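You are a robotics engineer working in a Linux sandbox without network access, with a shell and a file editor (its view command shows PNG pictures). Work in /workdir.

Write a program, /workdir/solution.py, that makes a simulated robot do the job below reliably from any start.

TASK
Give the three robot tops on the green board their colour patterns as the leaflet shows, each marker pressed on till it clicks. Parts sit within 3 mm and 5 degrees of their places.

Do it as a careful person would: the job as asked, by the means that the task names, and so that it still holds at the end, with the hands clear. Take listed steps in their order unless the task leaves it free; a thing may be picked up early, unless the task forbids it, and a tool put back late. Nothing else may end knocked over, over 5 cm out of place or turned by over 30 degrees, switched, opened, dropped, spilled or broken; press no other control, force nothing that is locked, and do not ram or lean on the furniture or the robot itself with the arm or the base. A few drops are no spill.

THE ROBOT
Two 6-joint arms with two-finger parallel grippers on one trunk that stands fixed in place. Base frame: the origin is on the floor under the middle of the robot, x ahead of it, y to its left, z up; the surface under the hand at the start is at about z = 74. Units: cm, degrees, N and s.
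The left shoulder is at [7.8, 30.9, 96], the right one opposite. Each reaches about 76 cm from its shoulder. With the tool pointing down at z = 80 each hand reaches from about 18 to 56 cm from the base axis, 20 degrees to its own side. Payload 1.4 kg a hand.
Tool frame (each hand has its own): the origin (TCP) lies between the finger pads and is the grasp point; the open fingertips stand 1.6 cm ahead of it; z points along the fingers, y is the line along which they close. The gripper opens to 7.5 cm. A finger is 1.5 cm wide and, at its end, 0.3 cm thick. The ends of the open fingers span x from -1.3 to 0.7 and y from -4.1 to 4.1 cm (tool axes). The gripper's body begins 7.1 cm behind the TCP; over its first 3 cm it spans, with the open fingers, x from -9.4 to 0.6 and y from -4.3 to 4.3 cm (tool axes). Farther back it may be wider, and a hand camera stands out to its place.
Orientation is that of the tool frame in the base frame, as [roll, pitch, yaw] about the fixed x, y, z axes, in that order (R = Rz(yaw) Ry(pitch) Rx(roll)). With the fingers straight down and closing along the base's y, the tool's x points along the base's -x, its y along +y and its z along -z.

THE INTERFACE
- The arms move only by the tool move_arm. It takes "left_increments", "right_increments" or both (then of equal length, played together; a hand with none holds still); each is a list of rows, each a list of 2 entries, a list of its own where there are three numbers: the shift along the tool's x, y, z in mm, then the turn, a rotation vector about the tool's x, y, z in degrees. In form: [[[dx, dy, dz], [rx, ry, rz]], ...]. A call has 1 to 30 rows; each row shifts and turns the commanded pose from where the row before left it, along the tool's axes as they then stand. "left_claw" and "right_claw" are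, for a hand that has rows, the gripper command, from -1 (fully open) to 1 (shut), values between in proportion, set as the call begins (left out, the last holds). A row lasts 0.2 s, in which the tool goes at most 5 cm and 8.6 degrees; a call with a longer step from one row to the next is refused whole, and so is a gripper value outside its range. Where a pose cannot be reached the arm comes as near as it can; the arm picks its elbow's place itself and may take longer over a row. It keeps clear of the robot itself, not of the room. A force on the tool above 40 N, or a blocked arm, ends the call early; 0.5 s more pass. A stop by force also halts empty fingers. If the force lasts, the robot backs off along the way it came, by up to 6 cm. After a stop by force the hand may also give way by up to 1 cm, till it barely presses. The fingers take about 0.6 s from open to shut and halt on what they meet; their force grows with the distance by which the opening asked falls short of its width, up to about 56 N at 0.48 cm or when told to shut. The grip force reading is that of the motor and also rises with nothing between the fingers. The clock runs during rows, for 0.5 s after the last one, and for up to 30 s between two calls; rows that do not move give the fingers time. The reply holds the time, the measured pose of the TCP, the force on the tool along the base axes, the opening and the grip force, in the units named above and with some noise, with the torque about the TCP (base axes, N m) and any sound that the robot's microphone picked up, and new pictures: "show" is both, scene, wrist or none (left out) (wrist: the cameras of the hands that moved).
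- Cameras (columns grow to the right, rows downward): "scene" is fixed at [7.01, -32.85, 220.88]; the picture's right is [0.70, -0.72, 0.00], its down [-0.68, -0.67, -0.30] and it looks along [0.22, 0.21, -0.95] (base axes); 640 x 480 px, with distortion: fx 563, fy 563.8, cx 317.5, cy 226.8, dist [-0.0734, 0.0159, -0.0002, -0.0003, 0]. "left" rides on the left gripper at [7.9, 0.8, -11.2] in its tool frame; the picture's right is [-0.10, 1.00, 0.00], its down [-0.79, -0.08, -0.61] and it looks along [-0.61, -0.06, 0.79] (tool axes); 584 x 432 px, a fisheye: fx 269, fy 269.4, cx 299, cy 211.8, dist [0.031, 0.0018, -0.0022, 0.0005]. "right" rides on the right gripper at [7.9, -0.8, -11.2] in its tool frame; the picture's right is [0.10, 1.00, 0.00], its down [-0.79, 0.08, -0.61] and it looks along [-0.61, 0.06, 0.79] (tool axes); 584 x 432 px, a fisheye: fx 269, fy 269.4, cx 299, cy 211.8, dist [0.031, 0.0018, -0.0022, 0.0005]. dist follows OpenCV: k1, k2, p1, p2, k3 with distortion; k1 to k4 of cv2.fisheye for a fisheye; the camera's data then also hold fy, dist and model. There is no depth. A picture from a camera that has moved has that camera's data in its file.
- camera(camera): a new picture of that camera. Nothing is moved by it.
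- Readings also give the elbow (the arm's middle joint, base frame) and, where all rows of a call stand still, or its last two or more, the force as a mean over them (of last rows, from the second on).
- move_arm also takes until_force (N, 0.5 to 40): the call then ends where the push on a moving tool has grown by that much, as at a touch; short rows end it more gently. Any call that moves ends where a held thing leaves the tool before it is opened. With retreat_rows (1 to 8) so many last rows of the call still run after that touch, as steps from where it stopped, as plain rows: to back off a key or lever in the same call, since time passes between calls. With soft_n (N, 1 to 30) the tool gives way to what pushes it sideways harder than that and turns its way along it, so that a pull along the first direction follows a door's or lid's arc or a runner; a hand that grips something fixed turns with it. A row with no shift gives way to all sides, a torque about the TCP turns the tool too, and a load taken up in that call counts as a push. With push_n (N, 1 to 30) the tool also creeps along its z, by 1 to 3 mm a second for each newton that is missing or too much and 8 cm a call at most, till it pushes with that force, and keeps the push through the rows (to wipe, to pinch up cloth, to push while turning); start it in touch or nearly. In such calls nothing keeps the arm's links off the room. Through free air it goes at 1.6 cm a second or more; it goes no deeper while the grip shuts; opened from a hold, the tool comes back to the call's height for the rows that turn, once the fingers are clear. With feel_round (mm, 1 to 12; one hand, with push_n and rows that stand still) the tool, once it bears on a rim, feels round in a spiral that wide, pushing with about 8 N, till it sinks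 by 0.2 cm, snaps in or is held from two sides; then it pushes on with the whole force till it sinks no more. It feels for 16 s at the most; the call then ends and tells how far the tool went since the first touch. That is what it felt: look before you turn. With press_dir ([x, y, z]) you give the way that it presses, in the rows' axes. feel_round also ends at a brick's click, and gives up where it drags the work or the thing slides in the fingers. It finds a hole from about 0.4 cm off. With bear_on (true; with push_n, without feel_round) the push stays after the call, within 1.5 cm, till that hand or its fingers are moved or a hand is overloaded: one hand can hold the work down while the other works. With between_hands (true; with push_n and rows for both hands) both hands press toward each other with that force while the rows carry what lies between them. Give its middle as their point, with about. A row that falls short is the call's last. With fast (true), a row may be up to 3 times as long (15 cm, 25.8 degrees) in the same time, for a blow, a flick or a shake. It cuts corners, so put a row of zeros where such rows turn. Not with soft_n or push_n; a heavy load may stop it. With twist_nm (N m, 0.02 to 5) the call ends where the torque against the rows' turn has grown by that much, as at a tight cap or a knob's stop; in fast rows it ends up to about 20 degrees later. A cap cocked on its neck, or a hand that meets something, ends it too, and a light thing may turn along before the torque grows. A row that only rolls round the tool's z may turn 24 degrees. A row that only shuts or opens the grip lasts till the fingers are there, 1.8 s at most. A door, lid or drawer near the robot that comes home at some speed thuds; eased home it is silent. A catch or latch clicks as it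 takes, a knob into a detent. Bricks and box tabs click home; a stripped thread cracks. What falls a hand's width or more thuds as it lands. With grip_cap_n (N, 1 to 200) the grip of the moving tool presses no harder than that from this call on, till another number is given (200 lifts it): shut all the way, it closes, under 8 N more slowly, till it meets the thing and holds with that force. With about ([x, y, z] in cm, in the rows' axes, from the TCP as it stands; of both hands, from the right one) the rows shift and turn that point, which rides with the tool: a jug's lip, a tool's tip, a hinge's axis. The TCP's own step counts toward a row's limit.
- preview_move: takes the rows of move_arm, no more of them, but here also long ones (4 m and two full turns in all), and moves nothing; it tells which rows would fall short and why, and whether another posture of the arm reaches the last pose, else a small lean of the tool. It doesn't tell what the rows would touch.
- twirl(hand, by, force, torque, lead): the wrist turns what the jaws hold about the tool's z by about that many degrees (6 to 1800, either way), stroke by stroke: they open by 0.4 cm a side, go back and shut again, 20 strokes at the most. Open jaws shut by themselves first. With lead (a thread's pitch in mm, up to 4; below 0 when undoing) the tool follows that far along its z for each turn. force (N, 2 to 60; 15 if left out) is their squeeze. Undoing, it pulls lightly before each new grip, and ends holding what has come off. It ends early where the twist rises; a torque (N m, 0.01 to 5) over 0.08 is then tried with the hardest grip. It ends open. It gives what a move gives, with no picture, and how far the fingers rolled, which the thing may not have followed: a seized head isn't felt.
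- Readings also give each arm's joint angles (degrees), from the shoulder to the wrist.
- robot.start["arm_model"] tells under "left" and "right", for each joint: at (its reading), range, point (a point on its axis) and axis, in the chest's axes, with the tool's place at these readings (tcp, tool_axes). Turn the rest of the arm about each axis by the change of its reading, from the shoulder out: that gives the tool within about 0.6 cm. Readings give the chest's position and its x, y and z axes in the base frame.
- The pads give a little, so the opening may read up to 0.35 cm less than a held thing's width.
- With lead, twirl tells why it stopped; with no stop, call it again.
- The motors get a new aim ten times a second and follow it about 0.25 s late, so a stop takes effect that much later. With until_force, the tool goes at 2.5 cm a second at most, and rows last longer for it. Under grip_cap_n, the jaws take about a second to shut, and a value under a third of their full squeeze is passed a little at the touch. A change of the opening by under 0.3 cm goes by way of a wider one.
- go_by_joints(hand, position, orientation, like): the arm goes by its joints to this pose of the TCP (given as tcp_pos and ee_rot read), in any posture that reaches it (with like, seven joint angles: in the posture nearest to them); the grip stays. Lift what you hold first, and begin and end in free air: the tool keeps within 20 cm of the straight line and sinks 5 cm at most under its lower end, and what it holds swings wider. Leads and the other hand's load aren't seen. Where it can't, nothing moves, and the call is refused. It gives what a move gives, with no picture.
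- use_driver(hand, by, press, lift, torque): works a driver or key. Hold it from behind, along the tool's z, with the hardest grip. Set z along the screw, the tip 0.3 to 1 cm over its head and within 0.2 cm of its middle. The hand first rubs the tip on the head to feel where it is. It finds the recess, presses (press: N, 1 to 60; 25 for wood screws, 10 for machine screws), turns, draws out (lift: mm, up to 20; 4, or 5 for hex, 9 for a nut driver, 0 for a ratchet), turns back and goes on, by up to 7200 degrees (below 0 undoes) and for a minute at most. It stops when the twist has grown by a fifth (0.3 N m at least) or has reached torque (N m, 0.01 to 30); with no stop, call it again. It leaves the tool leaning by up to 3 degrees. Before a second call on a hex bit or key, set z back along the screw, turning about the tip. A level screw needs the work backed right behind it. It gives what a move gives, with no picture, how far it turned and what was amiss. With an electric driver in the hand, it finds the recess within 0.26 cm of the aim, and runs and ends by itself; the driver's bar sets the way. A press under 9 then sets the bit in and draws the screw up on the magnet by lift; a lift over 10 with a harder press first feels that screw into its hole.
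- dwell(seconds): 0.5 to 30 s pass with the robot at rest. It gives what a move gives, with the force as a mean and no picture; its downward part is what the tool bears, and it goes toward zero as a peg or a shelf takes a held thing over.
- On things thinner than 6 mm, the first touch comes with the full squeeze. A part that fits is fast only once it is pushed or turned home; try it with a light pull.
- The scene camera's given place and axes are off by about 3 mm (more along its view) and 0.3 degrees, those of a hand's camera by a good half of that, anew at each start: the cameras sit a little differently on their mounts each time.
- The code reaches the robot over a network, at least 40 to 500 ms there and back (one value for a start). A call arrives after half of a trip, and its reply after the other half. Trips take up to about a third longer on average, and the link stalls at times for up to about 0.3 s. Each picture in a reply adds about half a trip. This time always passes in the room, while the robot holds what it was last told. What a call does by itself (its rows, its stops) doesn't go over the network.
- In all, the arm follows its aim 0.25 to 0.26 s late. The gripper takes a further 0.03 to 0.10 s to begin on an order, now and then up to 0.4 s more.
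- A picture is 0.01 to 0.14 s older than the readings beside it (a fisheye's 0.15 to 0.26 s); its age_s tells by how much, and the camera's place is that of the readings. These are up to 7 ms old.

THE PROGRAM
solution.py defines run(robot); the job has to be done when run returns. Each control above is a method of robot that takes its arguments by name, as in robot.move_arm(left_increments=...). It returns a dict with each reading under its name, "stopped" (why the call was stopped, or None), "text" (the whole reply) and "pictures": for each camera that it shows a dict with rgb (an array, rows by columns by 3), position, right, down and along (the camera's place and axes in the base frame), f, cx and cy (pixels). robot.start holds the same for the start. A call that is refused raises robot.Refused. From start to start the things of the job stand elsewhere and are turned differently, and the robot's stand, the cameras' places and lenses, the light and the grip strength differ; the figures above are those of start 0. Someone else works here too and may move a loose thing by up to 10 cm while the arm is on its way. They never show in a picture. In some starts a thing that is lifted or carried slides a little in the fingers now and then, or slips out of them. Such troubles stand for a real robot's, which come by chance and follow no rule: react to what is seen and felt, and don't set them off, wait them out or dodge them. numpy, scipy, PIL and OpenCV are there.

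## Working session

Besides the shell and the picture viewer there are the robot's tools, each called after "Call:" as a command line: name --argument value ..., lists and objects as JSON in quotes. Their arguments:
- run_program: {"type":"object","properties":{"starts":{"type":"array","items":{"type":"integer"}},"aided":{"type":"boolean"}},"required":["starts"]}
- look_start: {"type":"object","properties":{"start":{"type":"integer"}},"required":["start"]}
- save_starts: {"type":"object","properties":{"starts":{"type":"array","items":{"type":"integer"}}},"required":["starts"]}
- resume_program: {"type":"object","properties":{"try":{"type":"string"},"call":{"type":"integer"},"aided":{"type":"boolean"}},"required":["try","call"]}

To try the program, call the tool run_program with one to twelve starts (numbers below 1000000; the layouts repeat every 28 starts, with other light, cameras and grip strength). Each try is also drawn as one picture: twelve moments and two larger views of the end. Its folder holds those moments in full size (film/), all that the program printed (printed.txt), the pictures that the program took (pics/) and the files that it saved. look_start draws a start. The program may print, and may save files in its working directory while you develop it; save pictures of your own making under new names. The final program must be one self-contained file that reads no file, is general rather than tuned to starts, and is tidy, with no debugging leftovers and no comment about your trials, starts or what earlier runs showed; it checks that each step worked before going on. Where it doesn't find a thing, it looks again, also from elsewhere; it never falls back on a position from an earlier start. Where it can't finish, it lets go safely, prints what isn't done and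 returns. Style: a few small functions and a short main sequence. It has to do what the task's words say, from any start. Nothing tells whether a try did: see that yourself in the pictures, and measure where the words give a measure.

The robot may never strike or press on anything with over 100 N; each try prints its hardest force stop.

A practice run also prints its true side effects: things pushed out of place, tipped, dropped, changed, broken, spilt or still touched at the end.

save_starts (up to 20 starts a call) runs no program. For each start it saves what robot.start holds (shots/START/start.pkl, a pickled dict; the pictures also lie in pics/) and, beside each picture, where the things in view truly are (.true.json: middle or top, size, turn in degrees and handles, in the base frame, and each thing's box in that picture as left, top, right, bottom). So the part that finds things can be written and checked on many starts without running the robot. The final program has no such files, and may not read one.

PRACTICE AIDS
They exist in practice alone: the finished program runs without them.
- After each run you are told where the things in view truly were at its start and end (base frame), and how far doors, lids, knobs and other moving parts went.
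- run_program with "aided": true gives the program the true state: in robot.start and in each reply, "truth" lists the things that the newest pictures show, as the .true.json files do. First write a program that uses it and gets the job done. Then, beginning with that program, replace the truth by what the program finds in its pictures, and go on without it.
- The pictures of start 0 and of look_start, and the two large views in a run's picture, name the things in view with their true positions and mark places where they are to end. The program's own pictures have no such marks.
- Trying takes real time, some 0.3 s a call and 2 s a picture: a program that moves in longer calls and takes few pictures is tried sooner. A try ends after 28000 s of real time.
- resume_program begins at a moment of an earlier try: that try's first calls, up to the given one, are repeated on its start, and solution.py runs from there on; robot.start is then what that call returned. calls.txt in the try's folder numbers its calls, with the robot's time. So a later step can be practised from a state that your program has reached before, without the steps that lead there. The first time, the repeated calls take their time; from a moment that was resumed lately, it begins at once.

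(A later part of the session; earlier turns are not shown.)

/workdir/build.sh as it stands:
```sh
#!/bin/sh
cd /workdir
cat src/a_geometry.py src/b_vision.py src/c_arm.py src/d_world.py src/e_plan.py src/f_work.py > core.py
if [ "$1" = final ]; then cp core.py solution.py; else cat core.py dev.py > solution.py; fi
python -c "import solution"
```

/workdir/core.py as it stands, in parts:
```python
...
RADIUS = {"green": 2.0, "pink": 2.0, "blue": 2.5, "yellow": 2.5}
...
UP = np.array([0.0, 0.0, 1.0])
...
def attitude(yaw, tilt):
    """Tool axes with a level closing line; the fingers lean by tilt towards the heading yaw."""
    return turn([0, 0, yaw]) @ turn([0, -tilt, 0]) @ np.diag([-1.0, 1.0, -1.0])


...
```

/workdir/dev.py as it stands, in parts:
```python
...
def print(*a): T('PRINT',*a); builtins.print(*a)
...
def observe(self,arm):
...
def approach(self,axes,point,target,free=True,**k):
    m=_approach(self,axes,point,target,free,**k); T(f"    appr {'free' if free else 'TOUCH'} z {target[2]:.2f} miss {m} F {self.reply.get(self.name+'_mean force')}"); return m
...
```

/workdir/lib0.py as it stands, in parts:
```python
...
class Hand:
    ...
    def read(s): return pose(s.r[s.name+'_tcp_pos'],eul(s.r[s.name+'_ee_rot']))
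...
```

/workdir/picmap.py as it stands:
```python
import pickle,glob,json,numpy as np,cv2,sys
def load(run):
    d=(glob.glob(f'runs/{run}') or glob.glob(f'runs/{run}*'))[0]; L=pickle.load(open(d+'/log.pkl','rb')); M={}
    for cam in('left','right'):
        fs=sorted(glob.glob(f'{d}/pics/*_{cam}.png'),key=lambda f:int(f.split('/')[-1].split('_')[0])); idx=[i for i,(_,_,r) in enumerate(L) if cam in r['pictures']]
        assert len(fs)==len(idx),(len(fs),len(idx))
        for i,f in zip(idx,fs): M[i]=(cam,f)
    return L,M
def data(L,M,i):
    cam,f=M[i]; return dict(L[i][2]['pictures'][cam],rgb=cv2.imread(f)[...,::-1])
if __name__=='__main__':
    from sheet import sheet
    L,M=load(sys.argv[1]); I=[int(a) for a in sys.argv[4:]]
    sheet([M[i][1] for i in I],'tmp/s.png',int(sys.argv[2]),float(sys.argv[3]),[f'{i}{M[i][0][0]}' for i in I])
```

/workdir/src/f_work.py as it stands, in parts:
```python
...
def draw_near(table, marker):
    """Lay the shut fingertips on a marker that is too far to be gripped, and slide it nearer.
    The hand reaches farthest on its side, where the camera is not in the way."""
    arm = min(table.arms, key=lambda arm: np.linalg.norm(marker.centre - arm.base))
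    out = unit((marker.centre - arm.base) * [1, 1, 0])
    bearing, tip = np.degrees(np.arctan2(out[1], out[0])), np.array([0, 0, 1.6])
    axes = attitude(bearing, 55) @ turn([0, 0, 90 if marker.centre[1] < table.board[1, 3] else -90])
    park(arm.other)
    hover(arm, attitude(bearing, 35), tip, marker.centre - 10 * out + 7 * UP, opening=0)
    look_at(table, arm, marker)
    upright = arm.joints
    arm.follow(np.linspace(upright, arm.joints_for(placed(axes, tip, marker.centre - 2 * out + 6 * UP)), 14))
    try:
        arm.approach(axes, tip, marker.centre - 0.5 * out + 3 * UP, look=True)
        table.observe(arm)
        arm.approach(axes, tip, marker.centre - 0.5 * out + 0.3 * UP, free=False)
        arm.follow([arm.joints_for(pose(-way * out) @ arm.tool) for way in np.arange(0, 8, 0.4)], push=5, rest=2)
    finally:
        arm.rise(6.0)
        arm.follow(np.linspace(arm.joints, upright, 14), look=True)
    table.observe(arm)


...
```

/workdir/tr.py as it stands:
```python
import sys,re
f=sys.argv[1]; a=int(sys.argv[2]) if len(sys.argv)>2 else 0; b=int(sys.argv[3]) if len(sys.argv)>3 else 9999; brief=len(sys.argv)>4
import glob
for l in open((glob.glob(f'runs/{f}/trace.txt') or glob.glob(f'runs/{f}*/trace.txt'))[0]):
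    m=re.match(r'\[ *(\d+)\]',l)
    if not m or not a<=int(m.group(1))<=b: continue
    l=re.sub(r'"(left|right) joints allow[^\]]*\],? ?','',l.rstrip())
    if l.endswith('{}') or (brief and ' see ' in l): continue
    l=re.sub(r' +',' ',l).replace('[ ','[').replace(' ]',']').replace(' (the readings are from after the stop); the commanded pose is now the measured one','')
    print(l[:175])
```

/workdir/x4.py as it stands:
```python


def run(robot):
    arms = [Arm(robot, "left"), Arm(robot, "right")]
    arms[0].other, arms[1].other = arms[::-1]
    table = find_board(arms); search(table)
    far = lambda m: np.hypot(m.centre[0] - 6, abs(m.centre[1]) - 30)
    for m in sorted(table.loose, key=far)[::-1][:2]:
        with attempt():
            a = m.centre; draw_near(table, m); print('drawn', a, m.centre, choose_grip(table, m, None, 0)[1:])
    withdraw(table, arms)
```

```bash
cd /workdir; python tr.py 021_start30 11 19; python - <<'E'
import pickle,numpy as np
from core import *
np.set_printoptions(precision=1,suppress=True,linewidth=200)
L=pickle.load(open('runs/021_start30/log.pkl','rb'))
for i in range(12,20):
    r=L[i][2]; print(i,len(L[i][1].get('left_increments',[])),r['left_tcp_pos'],r['left_ee_rot'],r.get('left_mean force') or r['left_wrist_force'],r['left_joint angles'],r['left_gripper_width'])
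E
python picmap.py 021_start30 3 0.8 13 15 19
```

```text
[11] appr free z 77.47 miss [-0.04 0.13 -0.26] F [-10.32, -0.26, 2.78]
[11] see l fix 2 shown 2 jump 0.17 w 0.01 m [77.24 25.71 74.5] e 0.23 off [-0.77 -0.36 2.65] F [-10.32, -0.26, 2.78] true [76.6, 25.7, 74.5] 0
[12] appr TOUCH z 74.80 miss [0.12 -0.13 0.45] F [-8.66, -0.54, 3.02]
[15] see l fix 2 shown 2 jump 0.40 w 0.01 m [77.24 25.71 74.5] e 0.23 off [-11.01 0.86 6.82] F [-10.61, 0.98, -0.3] true [76.5, 25.7, 74.5] 0
[15] PRINT drawn [77.03 25.68 74.47] [77.24 25.71 74.5] (-29, False)
[15] draw_near green [68.35 -30.64 74.49]
[18] appr free z 81.49 miss [-0.61 -0.01 -0.4] F [-6.21, 0.18, 0.81]
[18] see r fix 3 shown 1 jump 0.24 w 0.0 m [68.42 -30.71 74.51] e 0.42 off [-10.94 0.08 6.53] F [-6.21, 0.18, 0.81] true [67.9, -30.5, 74.5] 0
12 9 [76.33, 25.54, 74.77] [-127.9, -0.5, -92.0] [-8.66, -0.54, 3.02] [-0.5, 83.3, 0.0, 42.7, 1.9, 87.7, 88.8] 0.01
13 22 [68.35, 25.93, 73.65] [-128.2, -1.1, -91.7] [6.26, -0.46, -2.17] [-1.1, 66.2, 0.0, 83.8, -21.7, 87.2, 89.2] 0.01
14 4 [68.73, 25.94, 80.23] [-126.6, -1.1, -91.7] [6.4, 0.0, -2.0] [-1.1, 56.8, 0.0, 86.4, -16.5, 87.2, 89.2] 0.01
15 17 [65.67, 26.2, 81.87] [179.8, 31.3, 177.6] [-10.61, 0.98, -0.3] [3.8, 65.0, 0.0, 44.3, 39.4, 90.9, 1.2] 0.01
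16 15 [27.04, 45.2, 98.86] [179.2, -1.8, -140.6] [-0.8, -0.6, -1.9] [-36.0, 8.5, 0.0, 93.9, 79.5, 90.7, 3.4] 0.01
17 0 [26.55, 44.91, 99.11] [179.2, -3.1, -140.4] [0.3, -0.5, -1.9] [-36.2, 8.4, 0.0, 93.6, 81.1, 90.6, 3.4] 0.01
18 0 [26.56, 44.92, 99.13] [179.3, -3.1, -140.4] [0.09, -0.61, -1.81] [-36.2, 8.4, 0.0, 93.6, 81.1, 90.5, 3.4] 0.01
19 0 [26.57, 44.91, 99.17] [179.3, -3.0, -140.4] [0.0, 0.6, -1.9] [-36.2, 8.4, 0.0, 93.5, 81.1, 90.5, 3.4] 0.01Traceback (most recent call last):
  File "/workdir/picmap.py", line 14, in <module>
    sheet([M[i][1] for i in I],'tmp/s.png',int(sys.argv[2]),float(sys.argv[3]),[f'{i}{M[i][0][0]}' for i in I])
           ~^^^
KeyError: 13
```

View /workdir/tmp/s.png

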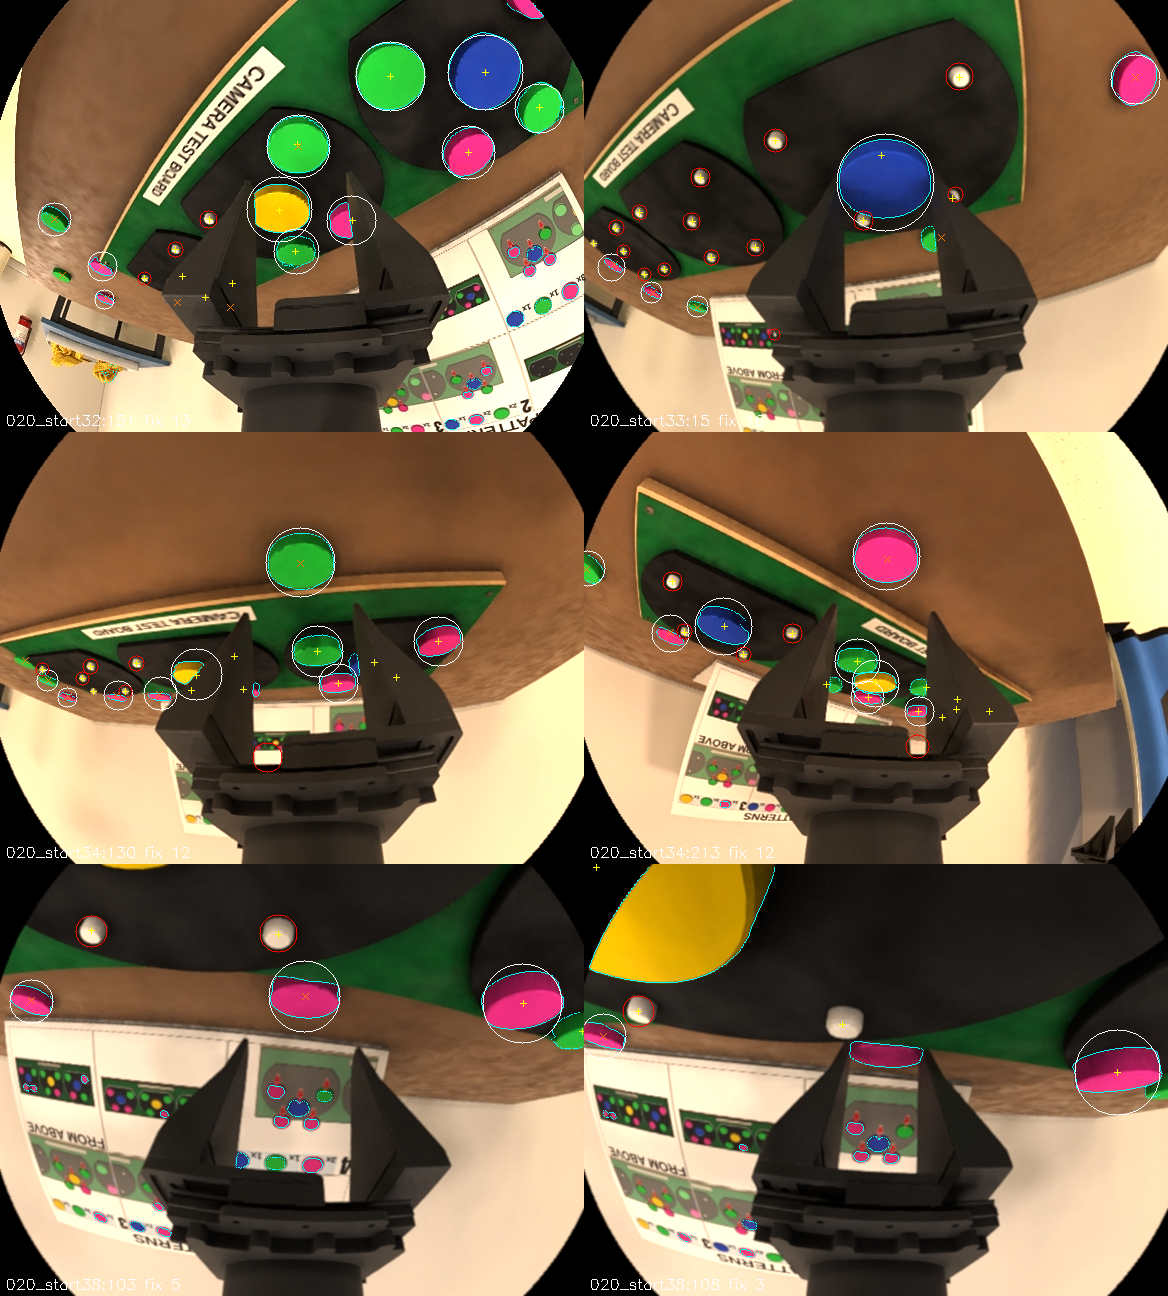

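```bash
cd /workdir; python - <<'E'
s=open('src/f_work.py').read()
s=s.replace("attitude(bearing, 55) @ turn","attitude(bearing, 59) @ turn")
s=s.replace('''        arm.approach(axes, tip, marker.centre - 0.5 * out + 3 * UP, look=True)
        table.observe(arm)
        arm.approach(axes, tip, marker.centre - 0.5 * out + 0.3 * UP, free=False)
''','''        arm.approach(axes, tip, marker.centre + 3 * UP, look=True)
        table.observe(arm)
        behind = marker.centre + (RADIUS[marker.colour] + 0.7) * out + 1.5 * axes[:, 0]
        arm.approach(axes, tip, behind + 0.2 * UP, free=False, look=True)
        table.observe(arm)
''').replace("push=5, rest=2)\n","push=5, rest=2, look=True)\n        table.observe(arm)\n")
open('src/f_work.py','w').write(s)
E
./build.sh; cat core.py x4.py dev.py > solution.py
```

```text
(no output)
```

Call:
run_program --starts '[30,1]' --aided true

```text
start 30: the program ran to its end; ended at 87 s after 25 calls; force stops 0; side effects: none; picture: runs/022_start30/film.png
truly, at the start (base frame, cm): team marker middle [36.6, -9.8, 74.5], turned -5.0 degrees; number marker middle [63.6, 28.4, 74.5], turned 63.0 degrees; number marker middle [31.7, -27.6, 74.5], turned 52.0 degrees; number marker middle [76.6, 25.7, 74.5], turned -175.0 degrees; number marker middle [27.6, -4.5, 74.5], turned 9.0 degrees; team marker middle [29.7, 15.0, 74.5], turned 36.0 degrees; number marker middle [36.4, 50.6, 74.5], turned 166.0 degrees; number marker middle [67.9, -30.5, 74.5], turned -157.0 degrees; number marker middle [33.9, 40.2, 74.5], turned -8.0 degrees; number marker middle [51.9, 38.9, 74.5], turned -121.0 degrees; team marker middle [32.8, 26.4, 74.5], turned -4.0 degrees; number marker middle [48.2, -36.7, 74.5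], turned -176.0 degrees; number marker middle [29.4, -11.8, 74.5], turned 115.0 degrees; number marker middle [56.0, 49.9, 74.5], turned -96.0 degrees; number marker middle [40.9, -31.4, 74.5], turned 147.0 degrees
truly, at the end (base frame, cm): team marker middle [36.6, -9.8, 74.5], turned -5.0 degrees; number marker middle [63.6, 28.4, 74.5], turned 63.0 degrees; number marker middle [31.7, -27.6, 74.5], turned 52.0 degrees; number marker middle [71.2, 25.7, 74.5], turned -176.0 degrees; number marker middle [27.6, -4.5, 74.5], turned 9.0 degrees; team marker middle [29.7, 15.0, 74.5], turned 36.0 degrees; number marker middle [36.4, 50.6, 74.5], turned 166.0 degrees; number marker middle [60.6, -30.3, 74.5], turned -155.0 degrees; number marker middle [33.9, 40.2, 74.5], turned -8.0 degrees; number marker middle [51.9, 38.9, 74.5], turned -121.0 degrees; team marker middle [32.8, 26.4, 74.5], turned -4.0 degrees; number marker middle [48.2, -36.7, 74.5], turned -176.0 degrees; number marker middle [29.4, -11.8, 74.5], turned 115.0 degrees; number marker middle [56.0, 49.9, 74.5], turned -96.0 degrees; number marker middle [40.9, -31.4, 74.5], turned 147.0 degrees
drawn [77.1  25.55 74.47] [71.78 25.49 74.51] (47, False)
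drawn [ 68.23 -30.68  74.48] [ 60.88 -30.48  74.52] (20, False)
{'search': 1, 'draw_near': 2} real 100 pics 15

start 1: the program ran to its end; ended at 83 s after 24 calls; force stops 0; side effects: none; picture: runs/022_start1/film.png
truly, at the start (base frame, cm): team marker middle [35.4, -17.5, 74.5], turned -159.0 degrees; number marker middle [63.6, 14.7, 74.5], turned -57.0 degrees; number marker middle [38.0, -38.8, 74.5], turned 124.0 degrees; number marker middle [60.8, 36.7, 74.5], turned -75.0 degrees; number marker middle [63.6, -26.9, 74.5], turned 125.0 degrees; team marker middle [26.1, 7.5, 74.5], turned 106.0 degrees; number marker middle [36.9, 1.4, 74.5], turned 14.0 degrees; number marker middle [44.4, -33.0, 74.5], turned 95.0 degrees; number marker middle [36.8, 43.5, 74.5], turned -101.0 degrees; number marker middle [33.9, 13.4, 74.5], turned 44.0 degrees; team marker middle [71.4, 42.7, 74.5], turned 114.0 degrees; number marker middle [37.2, -6.3, 74.5], turned -106.0 degrees; number marker middle [29.7, -41.4, 74.5], turned 0.0 degrees; number marker middle [31.7, 24.4, 74.5], turned 62.0 degrees; number marker middle [34.6, -28.6, 74.5], turned 83.0 degrees
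truly, at the end (base frame, cm): team marker middle [35.4, -17.5, 74.5], turned -159.0 degrees; number marker middle [63.6, 14.7, 74.5], turned -57.0 degrees; number marker middle [38.0, -38.8, 74.5], turned 124.0 degrees; number marker middle [60.8, 36.7, 74.5], turned -75.0 degrees; number marker middle [63.6, -26.9, 74.5], turned 125.0 degrees; team marker middle [26.1, 7.5, 74.5], turned 106.0 degrees; number marker middle [36.9, 1.4, 74.5], turned 14.0 degrees; number marker middle [44.4, -33.0, 74.5], turned 95.0 degrees; number marker middle [33.9, 13.4, 74.5], turned 44.0 degrees; team marker middle [64.4, 41.3, 74.5], turned 111.0 degrees; number marker middle [37.2, -6.3, 74.5], turned -106.0 degrees; number marker middle [29.7, -41.4, 74.5], turned 0.0 degrees; number marker middle [31.7, 24.4, 74.5], turned 62.0 degrees; number marker middle [34.6, -28.6, 74.5], turned 83.0 degrees
drawn [71.99 42.28 74.5 ] [64.92 40.99 74.57] (30, False)
drawn [63.67 14.32 74.2 ] [63.75 14.16 74.49] (30, False)
{'search': 1, 'draw_near': 2} real 99 pics 15
```

```bash
cd /workdir && ls && cat build.sh && wc -l src/*.py && cat src/f_work.py
```

```text
an1.py
an10.py
an11.py
an12.py
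an13.py
an14.py
an2.py
an20.py
an21.py
an22.py
an23.py
an24.py
an25.py
an26.py
an27.py
an28.py
an29.py
an3.py
an30.py
an31.py
an32.py
an33.py
an34.py
an35.py
an36.py
an37.py
an38.py
an39.py
an4.py
an40.py
an41.py
an42.py
an43.py
an44.py
an5.py
an6.py
an7.py
an8.py
an9.py
build.sh
core.py
dev.py
dev_old.py
e1.py
e2.py
e3.py
e4.py
e5.py
e6.py
e7.py
e8.py
e9.py
layouts.py
lib0.py
mkexp.py
old
picmap.py
pics
plansim.py
plot.py
replay.py
runs
sheet.py
shots
show.py
solution.py
src
start0
tmp
tr.py
vis0.py
x1.py
x2.py
x3.py
x4.py
#!/bin/sh
cd /workdir
cat src/a_geometry.py src/b_vision.py src/c_arm.py src/d_world.py src/e_plan.py src/f_work.py > core.py
if [ "$1" = final ]; then cp core.py solution.py; else cat core.py dev.py > solution.py; fi
python -c "import solution"
  100 src/a_geometry.py
  148 src/b_vision.py
  209 src/c_arm.py
  251 src/d_world.py
  106 src/e_plan.py
  223 src/f_work.py
 1037 total


# ---------------------------------------------------------------- handling a marker

def hover(arm, axes, point, target, **options):
    """Travel until a point of the tool is at a target in free air, and take a picture there.
    Where the robot's stand would hide the target, the hand stays farther ahead."""
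    target = target + [max(STAND[0] + 1.5 - (placed(axes, point, target) @ arm.mount)[0, 3], 0), 0, 0]
    arm.travel(placed(axes, point, target + RUN_UP_HEIGHT * UP), **options)
    arm.approach(axes, point, target, look=True)


def check_grip(arm):
    if not 1.3 * RADIUS[arm.held.colour] < arm.width < 2 * RADIUS[arm.held.colour] + 0.35:
        arm.held = None
        raise Setback("the marker is not between the fingers")


def look_after(table, arm):
    """Make sure that the fingers still hold their marker, and take in the newest picture."""
    check_grip(arm)
    table.observe(arm)


def look_at(table, arm, marker):
    """Make sure that the newest picture shows the marker about where it was thought to be."""
    planned = marker.centre
    if marker not in table.observe(arm):
        table.loose.remove(marker)
        raise Setback(f"a {marker.colour} marker is not where it was")
    if np.linalg.norm(marker.centre - planned) > 1.5:
        raise Setback(f"a {marker.colour} marker lies elsewhere than planned")


def feel_ground(arm, axes, point, target):
    """Touch the ground lightly with the open fingertips; returns how far above its expected level it is."""
    expected = apply(placed(axes, point, target), lowest_tip(axes))[2] - TIP_GAP
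    for depth in (0.8, 1.4):
        if arm.approach(axes, point, target - depth * UP, free=False)[2] > 0.35:
            break
    return apply(arm.tool, lowest_tip(axes))[2] - expected


def pick(table, arm, marker, tilt, caprice):
    """Come down round a loose marker and grip it with the fingertips just clear of the ground."""
    radius, point = RADIUS[marker.colour], grip_point(tilt)
    axes = best_attitude(table, arm, marker.centre, tilt, radius, caprice)[1]
    hover(arm, axes, point, marker.centre + 3.0 * UP, opening=2 * radius + 1.8)
    look_at(table, arm, marker)
    arm.steady(axes, point, marker.centre + 1.6 * UP, within=0.25)
    ground = feel_ground(arm, axes, point, marker.centre)
    if ground > 0.85:
        raise Setback(f"the fingers met something beside a {marker.colour} marker")
    arm.steady(axes, point, marker.centre + ground * UP, within=[0.3, 0.3, 0.12])
    table.loose.remove(marker)
    arm.held = Held(marker.colour, apply(np.linalg.inv(arm.tool), marker.centre) * [1, 0, 1], arm.tool[2, :3])
    arm.play([], opening=0, rest=6)
    check_grip(arm)


def draw_near(table, marker):
    """Lay the shut fingertips on a marker that is too far to be gripped, and slide it nearer.
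    The hand reaches farthest on its side, where the camera is not in the way."""
    arm = min(table.arms, key=lambda arm: np.linalg.norm(marker.centre - arm.base))
    out = unit((marker.centre - arm.base) * [1, 1, 0])
    bearing, tip = np.degrees(np.arctan2(out[1], out[0])), np.array([0, 0, 1.6])
    axes = attitude(bearing, 59) @ turn([0, 0, 90 if marker.centre[1] < table.board[1, 3] else -90])
    park(arm.other)
    hover(arm, attitude(bearing, 35), tip, marker.centre - 10 * out + 7 * UP, opening=0)
    look_at(table, arm, marker)
    upright = arm.joints
    arm.follow(np.linspace(upright, arm.joints_for(placed(axes, tip, marker.centre - 2 * out + 6 * UP)), 14))
    try:
        arm.approach(axes, tip, marker.centre + 3 * UP, look=True)
        table.observe(arm)
        behind = marker.centre + (RADIUS[marker.colour] + 0.7) * out + 1.5 * axes[:, 0]
        arm.approach(axes, tip, behind + 0.2 * UP, free=False, look=True)
        table.observe(arm)
        arm.follow([arm.joints_for(pose(-way * out) @ arm.tool) for way in np.arange(0, 8, 0.4)], push=5, rest=2, look=True)
        table.observe(arm)
    finally:
        arm.rise(6.0)
        arm.follow(np.linspace(arm.joints, upright, 14), look=True)
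    table.observe(arm)


def let_go(table, arm):
    """Ease off, open the fingers, rise and look; returns the marker's entry in the map."""
    marker = Marker(arm.held.colour, apply(arm.tool, arm.held.centre), 1.0)
    arm.follow([arm.joints], rest=1)
    arm.held = None
    table.loose.append(marker)
    arm.play([], opening=2 * RADIUS[marker.colour] + 1.4, rest=3)
    arm.rise(4.0, look=True)
    table.observe(arm)
    return marker


def set_down(table, arm, slot):
    """Lay the held marker on a free place of the table."""
    spot, axes = choose_spot(table, arm, slot)
    hover(arm, axes, arm.held.centre, spot + 3.5 * UP)
    look_after(table, arm)
    radius = RADIUS[arm.held.colour]
    if any(np.linalg.norm(marker.centre - spot) < radius + RADIUS[marker.colour] + 0.5 for marker in table.loose):
        raise Setback("the chosen place is taken")
    rim = radius * np.linalg.norm((axes @ arm.held.normal)[:2])
    tips = (arm.held.centre - lowest_tip(axes)) @ axes[2] - 0.5
    arm.approach(axes, arm.held.centre, spot + (max(rim, tips) - 0.1) * UP, free=False)
    let_go(table, arm)


def press(table, arm, slot):
    """Push the held marker down, harder while it looks to be over the stud; returns its offset from home."""
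    for force in (6, 11, 17):
        arm.follow([arm.joints], push=force, rest=3, look=True)
        look_after(table, arm)
        off = apply(arm.tool, arm.held.centre) - slot.seat
        if arm.clicked or (np.abs(off) > [0.3, 0.3, 0.5]).any():
            break
    return off


def seat(table, arm, slot, axes):
    """Lower the held marker on the stud and press; where it stands on the stud's tip, aim anew."""
    drift = np.zeros(3)
    for trial in range(8):
        axes = attitude(np.degrees(np.arctan2(-axes[0, 1], axes[1, 1])), arm.held.tilt)
        aim = slot.seat + (CHANCE.normal(0, 0.03 * max(trial - 2, 0), 3) - drift) * [1, 1, 0]
        arm.steady(axes, arm.held.centre, aim + 1.3 * UP, within=[0.12, 0.12, 0.3])
        drift += 0.5 * (arm.approach(axes, arm.held.centre, aim + 0.3 * UP, free=False) - drift)
        off = press(table, arm, slot)
        if arm.clicked:
            return arm.held_rests_at(SEATED_Z, 0.5)
        if np.abs(off).max() < 0.3:
            return None
        if (np.abs(off) < [0.6, 0.6, 1.1]).all() and off[2] > 0.45:
            arm.held_rests_at(PERCHED_Z, 0.4)
    raise Setback(f"the hole was not found at the {slot.name}")


def press_from_above(arm, slot, axes):
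    """Press a marker that has dropped onto its stud with the shut fingertips."""
    arm.approach(axes, lowest_tip(axes), slot.seat + 2.5 * UP, opening=0)
    arm.approach(axes, lowest_tip(axes), slot.seat + 0.2 * UP, free=False)
    for force in (7, 13, 19):
        if not arm.clicked:
            arm.follow([arm.joints], push=force, rest=3)
    arm.rise(4.0)


def fit(table, arm, slot):
    """Put the held marker on the slot's stud and press it until it clicks."""
    axes = best_attitude(table, arm, slot.seat, arm.held.tilt, RADIUS[slot.colour])[1]
    if axes is None:
        raise Setback(f"the {slot.name} is out of reach in this grip")
    hover(arm, axes, arm.held.centre, slot.seat + 2.2 * UP)
    look_after(table, arm)
    if arm.fix < 2:
        raise Setback("the studs are not seen")
    arm.clicked = False
    seat(table, arm, slot, axes)
    marker = let_go(table, arm)
    if not arm.clicked and np.linalg.norm(marker.centre - slot.seat) < 0.6:
        press_from_above(arm, slot, axes)
    if not arm.clicked:
        raise Setback(f"no click was heard at the {slot.name}")
    slot.filled = True
    table.loose.remove(marker)


# ---------------------------------------------------------------- the job

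def work_on(table, slot, caprice):
    """Take one step towards filling the slot: clear the board, look for a marker, or move one."""
    for arm in table.arms:
        if arm.held:
            return set_down(table, arm, slot if arm.held.colour == slot.colour else None)
    if any(table.missing(colour) > 0 for colour in RADIUS):
        search(table)
    strays = [marker for marker in table.loose if table.off_board(marker.centre) < 0 and marker.tries < 4]
    markers = strays or [marker for marker in table.loose if marker.colour == slot.colour]
    if not markers:
        raise Setback(f"no {slot.colour} marker is found")
    marker = max(markers, key=lambda marker: marker.centre[1] - 100 * (marker.tries // 2))
    marker.tries += 1
    arm, tilt, direct = choose_grip(table, marker, None if strays else slot, caprice)
    if arm is None:
        return draw_near(table, marker)
    park(arm.other)
    pick(table, arm, marker, tilt, caprice)
    return fit(table, arm, slot) if direct else None


def fill(table, slot):
    for step in range(14):
        if not slot.filled:
            with attempt():
                work_on(table, slot, caprice=np.clip(2 * step - 2, 0, 8))


def withdraw(table, arms):
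    """Lay down what is still held and take both hands away."""
    for _, arm in product(range(3), arms):
        with attempt():
            if arm.held:
                set_down(table, arm, None)
            park(arm)


def run(robot):
    arms = [Arm(robot, "left"), Arm(robot, "right")]
    arms[0].other, arms[1].other = arms[::-1]
    table = find_board(arms)
    if table is None:
        print("Not done: the board was not found, so no marker is fitted.")
        return
    for slot in table.slots:
        fill(table, slot)
    withdraw(table, arms)
    for slot in table.slots:
        if not slot.filled:
            print(f"Not done: the {slot.colour} marker at the {slot.name}.")
```

```bash
cd /workdir && cat src/a_geometry.py src/b_vision.py
```

```text
"""Press the colour markers onto the three robot tops, as the leaflet shows.

Each wrist picture is matched against the studs and markers, which gives the arm's true
pose. All aiming is done in that measured pose. Units: cm, degrees, N.
"""
import re
from contextlib import contextmanager
from dataclasses import dataclass
from itertools import product

import cv2
import numpy as np
from scipy.ndimage import map_coordinates
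from scipy.optimize import least_squares
from scipy.spatial.transform import Rotation

# The leaflet's steps in their order, each as: centre, far left, far right, near left, near right.
PATTERNS = {
    "left": ("blue", "green", "pink", "pink", "green"),
    "middle": ("yellow", "pink", "green", "green", "green"),
    "right": ("blue", "pink", "pink", "green", "pink"),
}
# Studs in the board's frame (x away from the robot, y to the left), in the same order.
STUDS = np.array([(x, y + top) for top in (18.3, 0.0, -18.3) for x, y in
                  ((0, 0), (5.477, 3.5), (5.477, -3.5), (-3.5, 5.477), (-3.5, -5.477))])
BOARD_HALF = np.array([10.0, 28.0])
RADIUS = {"green": 2.0, "pink": 2.0, "blue": 2.5, "yellow": 2.5}
TABLE_Z = 74.0
LOOSE_Z = TABLE_Z + 0.5      # middle of a marker that lies on the table
STUD_Z = TABLE_Z + 2.22      # middle of a stud
SEATED_Z = TABLE_Z + 2.4     # middle of a marker that is home
PERCHED_Z = TABLE_Z + 3.0    # middle of a marker that stands on the tip of a stud
UP = np.array([0.0, 0.0, 1.0])


# ---------------------------------------------------------------- geometry

def turn(vector):
    """Rotation matrix of a rotation vector in degrees."""
    return cv2.Rodrigues(np.radians(np.asarray(vector, float)))[0]


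def pose(position, rotation=np.eye(3)):
    matrix = np.eye(4)
    matrix[:3, :3], matrix[:3, 3] = rotation, position
    return matrix


def spin(rotation):
    """Rotation vector in degrees of a rotation matrix."""
    return Rotation.from_matrix(rotation[:3, :3]).as_rotvec(degrees=True)


def nudged(matrix, change):
    """A pose after a shift and a turn about its own origin, both in the outer axes."""
    return pose(matrix[:3, 3] + change[:3], turn(change[3:]) @ matrix[:3, :3])


def apply(matrix, points):
    return np.asarray(points) @ matrix[:3, :3].T + matrix[:3, 3]


def unit(vectors):
    return vectors / np.linalg.norm(vectors, axis=-1, keepdims=True)


def attitude(yaw, tilt):
    """Tool axes with a level closing line; the fingers lean by tilt towards the heading yaw."""
    return turn([0, 0, yaw]) @ turn([0, -tilt, 0]) @ np.diag([-1.0, 1.0, -1.0])


def placed(axes, point, target):
    """The tool pose that brings a point of the tool to the target."""
    return pose(target - axes @ point, axes)


def forward(joints, base):
    """Tool pose at the joint angles: waist, shoulder, elbow, wrist pitch, swing and roll."""
    waist, shoulder, elbow, pitch, swing, roll = joints
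    return (pose(base, turn([0, 0, waist])) @ pose([2, 0, 0], turn([0, shoulder, 0]))
            @ pose([0, 0, 26.4], turn([0, elbow - 90, 0])) @ pose([24.5, 0, 6], turn([0, pitch, 0]))
            @ pose([7.4, 0, 0], turn([0, 0, swing - 90]) @ turn([roll, 0, 0]))
            @ pose([16.63, 0, -4.4], turn([0, 90, 0])))


def inverse(tool, base, spare=0.01):
    """Joint angles for a tool pose; towards one that is too far the arm is stretched but for spare."""
    wrist = apply(tool, [-4.4, 0, -16.63]) - base
    waist = np.degrees(np.arctan2(wrist[1], wrist[0]))
    wrist, x, z = np.array([wrist, tool[:3, 0], tool[:3, 2]]) @ turn([0, 0, waist])
    dip = np.arctan2(-z[2], z[0])
    out, high = wrist[0] - 2 - 7.4 * np.cos(dip), wrist[2] + 7.4 * np.sin(dip)
    upper, fore = 26.4, np.hypot(24.5, 6)
    span = np.clip(np.hypot(out, high), 2.0, upper + fore - spare)
    shoulder = np.arctan2(out, high) - np.arccos((span**2 + upper**2 - fore**2) / (2 * span * upper))
    elbow = np.arccos((span**2 - upper**2 - fore**2) / (2 * upper * fore)) + np.arctan2(6, 24.5)
    unrolled = np.array([-np.sin(dip), 0, -np.cos(dip)])
    roll = np.arctan2(np.cross(unrolled, x) @ z, unrolled @ x)
    rest = [shoulder, elbow, dip + np.pi / 2 - shoulder - elbow, np.arccos(np.clip(-z[1], -1, 1)), roll]
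    return np.r_[waist, np.degrees(rest)]


# ---------------------------------------------------------------- pictures

HUES = {"green": (100, 150, 0.0), "pink": (310, 350, 0.58),
        "blue": (212, 245, 0.52), "yellow": (34, 65, 0.85)}       # hue range, least saturation
CONTRAST = {"green": (-1, 1, -1), "pink": (1, -1.6, 1), "blue": (-0.5, -0.5, 1), "yellow": (0.3, 0.7, -1.3)}
SEEN_RADIUS = {"green": 1.955, "pink": 1.975, "blue": 2.47, "yellow": 2.475}      # the rims are rounded and shaded


@dataclass
class Sighting:
    """A stud or a marker in the camera's frame; the distance is judged from its size."""
    kind: str
    ray: np.ndarray
    distance: float
    pixels: float        # apparent radius

    @property
    def error(self):
        return self.distance * (0.008 + 0.35 / self.pixels)


class Picture:
    """A fisheye picture of a wrist camera and what is found in it."""

    def __init__(self, data):
        self.rgb = data["rgb"].astype(np.float32)
        self.focal = np.array([data["f"], data["fy"]])
        self.middle = np.array([data["cx"], data["cy"]])
        self.lens = [*data["dist"][::-1], 1.0]
        axes = np.c_[data["right"], data["down"], data["along"]]
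        self.pose = pose(data["position"], Rotation.from_matrix(axes).as_matrix())
        self.outlines = {colour: self._outlines(colour, mask) for colour, mask in self._masks().items()}

    def rays(self, pixels):
        flat = (np.reshape(pixels, (-1, 2)) - self.middle) / self.focal
        bent = angle = np.maximum(np.linalg.norm(flat, axis=1), 1e-9)
        for _ in range(6):
            angle = bent / np.polyval(self.lens, angle**2)
        return np.c_[flat * (np.sin(angle) / bent)[:, None], np.cos(angle)]

    def project(self, points):
        off = np.maximum(np.hypot(points[:, 0], points[:, 1]), 1e-9)
        angle = np.arctan2(off, points[:, 2])
        return points[:, :2] * (angle * np.polyval(self.lens, angle**2) / off)[:, None] * self.focal + self.middle

    def _masks(self):
        smooth = cv2.GaussianBlur(self.rgb, (0, 0), 0.8)
        hue, saturation, value = cv2.split(cv2.cvtColor(smooth, cv2.COLOR_RGB2HSV))
        masks = {colour: (hue > low) & (hue < high) & (saturation > least) & (value > 28)
                 for colour, (low, high, least) in HUES.items()}
        masks["green"] &= smooth[..., 1] > 1.68 * (smooth[..., 0] + smooth[..., 2]) + 1   # purer than the board
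        return {colour: cv2.morphologyEx(mask.astype(np.uint8), cv2.MORPH_OPEN, np.ones((3, 3)))
                for colour, mask in masks.items()}

    def _outlines(self, colour, mask):
        """Rays through the sub-pixel edge of each patch of a colour."""
        score = cv2.GaussianBlur(self.rgb @ np.float32(CONTRAST[colour]), (0, 0), 0.6)
        steps, found = np.arange(-3, 4.01, 0.25), []
        for contour in cv2.findContours(mask, cv2.RETR_EXTERNAL, cv2.CHAIN_APPROX_NONE)[0]:
            if cv2.contourArea(contour) < 30:
                continue
            points = contour[:, 0].astype(float)
            along = np.roll(points, -2, 0) - np.roll(points, 2, 0)
            normal = unit(np.c_[-along[:, 1], along[:, 0]] + 1e-6)
            probe = points[:, None] + steps[:, None] * normal[:, None]
            profile = map_coordinates(score, [probe[..., 1], probe[..., 0]], order=1, mode="nearest")
            drop = profile[:, :-4] - profile[:, 4:]
            weight = np.clip(drop - 0.5 * drop.max(1, keepdims=True), 0, None) + 1e-6
            edge = points + normal * (weight @ steps[2:-2] / weight.sum(1) + 0.2)[:, None]
            keep = (points > 2).all(1) & (points < np.array(mask.shape[::-1]) - 3).all(1) & (drop.max(1) > 4)
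            if keep.sum() >= max(16, 0.5 * len(keep)):
                found.append(self.rays(edge[keep]))
        return found

    def miss(self, rays, centre, normal, radius, either_rim=True):
        """Pixels by which rays pass outside a marker's silhouette, or its upper rim if that is nearer."""
        sink = np.minimum(rays @ normal, -0.03)
        flat, middle = rays - np.outer(rays @ normal, normal), centre - (centre @ normal) * normal
        top, bottom = (centre @ normal + 0.5) / sink, (centre @ normal - 0.5) / sink

        def gap(reach):
            aside = flat * reach[:, None] - middle
            size = np.maximum(np.linalg.norm(aside, axis=1), 1e-9)
            slant = np.hypot(1, (aside * rays).sum(1) / size / sink)
            return self.focal[0] * (size - radius) / slant / np.abs(reach)

        outer = gap(np.clip(flat @ middle / np.maximum((flat**2).sum(1), 1e-9), top, bottom))
        upper = gap(top) if either_rim else outer
        return np.where(np.abs(outer) < np.abs(upper), outer, upper)

    def _fit(self, rays, radius, guess, normal, axis=np.zeros(3)):
        """Fit a marker's centre to its outline; a fourth number in the guess is its turn about axis."""
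        for either_rim, loss in ((False, "soft_l1"), (True, "cauchy")):
            fit = least_squares(lambda x: self.miss(rays, x[:3], turn(x[3:].sum() * axis) @ normal, radius, either_rim),
                                guess, loss=loss, f_scale=0.5, x_scale=[1, 1, 1, 20][:len(guess)], max_nfev=5 * len(guess))
            guess = fit.x
        return fit

    def markers(self, normal):
        """The patches that have the shape of a marker whose axis is normal."""
        found = []
        for colour, outlines in self.outlines.items():
            for rays in outlines:
                radius, ray = SEEN_RADIUS[colour], unit(rays.mean(0))
                centre = ray * radius / np.sin(np.percentile(np.arccos(np.clip(rays @ ray, -1, 1)), 92))
                if ray @ normal > -0.06 or np.linalg.norm(centre) > 75:
                    continue
                fit = self._fit(rays, radius, centre, normal)
                distance = np.linalg.norm(fit.x)
                pixels, on_edge = self.focal[0] * radius / distance, np.abs(fit.fun) < 1.0
                if on_edge.mean() > 0.62 and on_edge.sum() > 2.6 * pixels:
                    found.append(Sighting(colour, fit.x / distance, distance, pixels))
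        return found

    def track(self, colour, centre, normal, axis):
        """Centre of a marker near the given one and its turn about axis, if plain; None if it isn't there."""
        radius, rays = SEEN_RADIUS[colour], np.vstack([np.zeros((0, 3))] + self.outlines[colour])
        rays = rays[rays @ unit(centre) > np.cos(1.7 * radius / np.linalg.norm(centre))]
        if len(rays) < 60:
            return None
        level, turned = (self._fit(rays, radius, guess, normal, axis) for guess in (centre, [*centre, 0.0]))
        fit = turned if turned.cost < 0.8 * level.cost - 8 else level
        return (fit.x[:3], fit.x[3:].sum()) if (np.abs(fit.fun) < 1.0).sum() > 90 else None

    def studs(self):
        """Small white spots on black."""
        grey, least, most = self.rgb.mean(2), self.rgb.min(2), self.rgb.max(2)
        ground = cv2.morphologyEx(cv2.GaussianBlur(grey, (0, 0), 1), cv2.MORPH_OPEN, np.ones((37, 37)))
        white = (least > 1.6 * ground + 22) & (least > 0.55 * most)
        _, labels, stats, _ = cv2.connectedComponentsWithStats(white.astype(np.uint8))
        found = []
        for label, (x, y, w, h, area) in enumerate(stats):
            inside = min(x, y, grey.shape[1] - x - w, grey.shape[0] - y - h) >= 5
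            if not (inside and 5 <= area <= 900 and area > 0.5 * w * h and max(w, h) < 1.9 * min(w, h)):
                continue
            window = np.s_[y - 5:y + h + 5, x - 5:x + w + 5]
            away = cv2.distanceTransform((labels[window] != label).astype(np.uint8), cv2.DIST_L2, 3)
            ring, patch = (away > 2.5) & (away < 4.5), grey[window]
            top, base = np.percentile(patch[away == 0], 80), np.median(patch[ring])
            if base > 0.33 * top or np.percentile(most[window][ring], 70) > 0.55 * top:
                continue
            weight = np.clip(2.5 * (patch - base) / (top - base) - 0.4, 0, 1) * (away < 2.5)
            centre = (np.mgrid[window][::-1] * weight).sum((1, 2)) / weight.sum()
            pixels = np.sqrt(weight.sum() / np.pi)
            found.append(Sighting("stud", self.rays(centre)[0], self.focal[0] * 0.57 / pixels, pixels))
        return found
```

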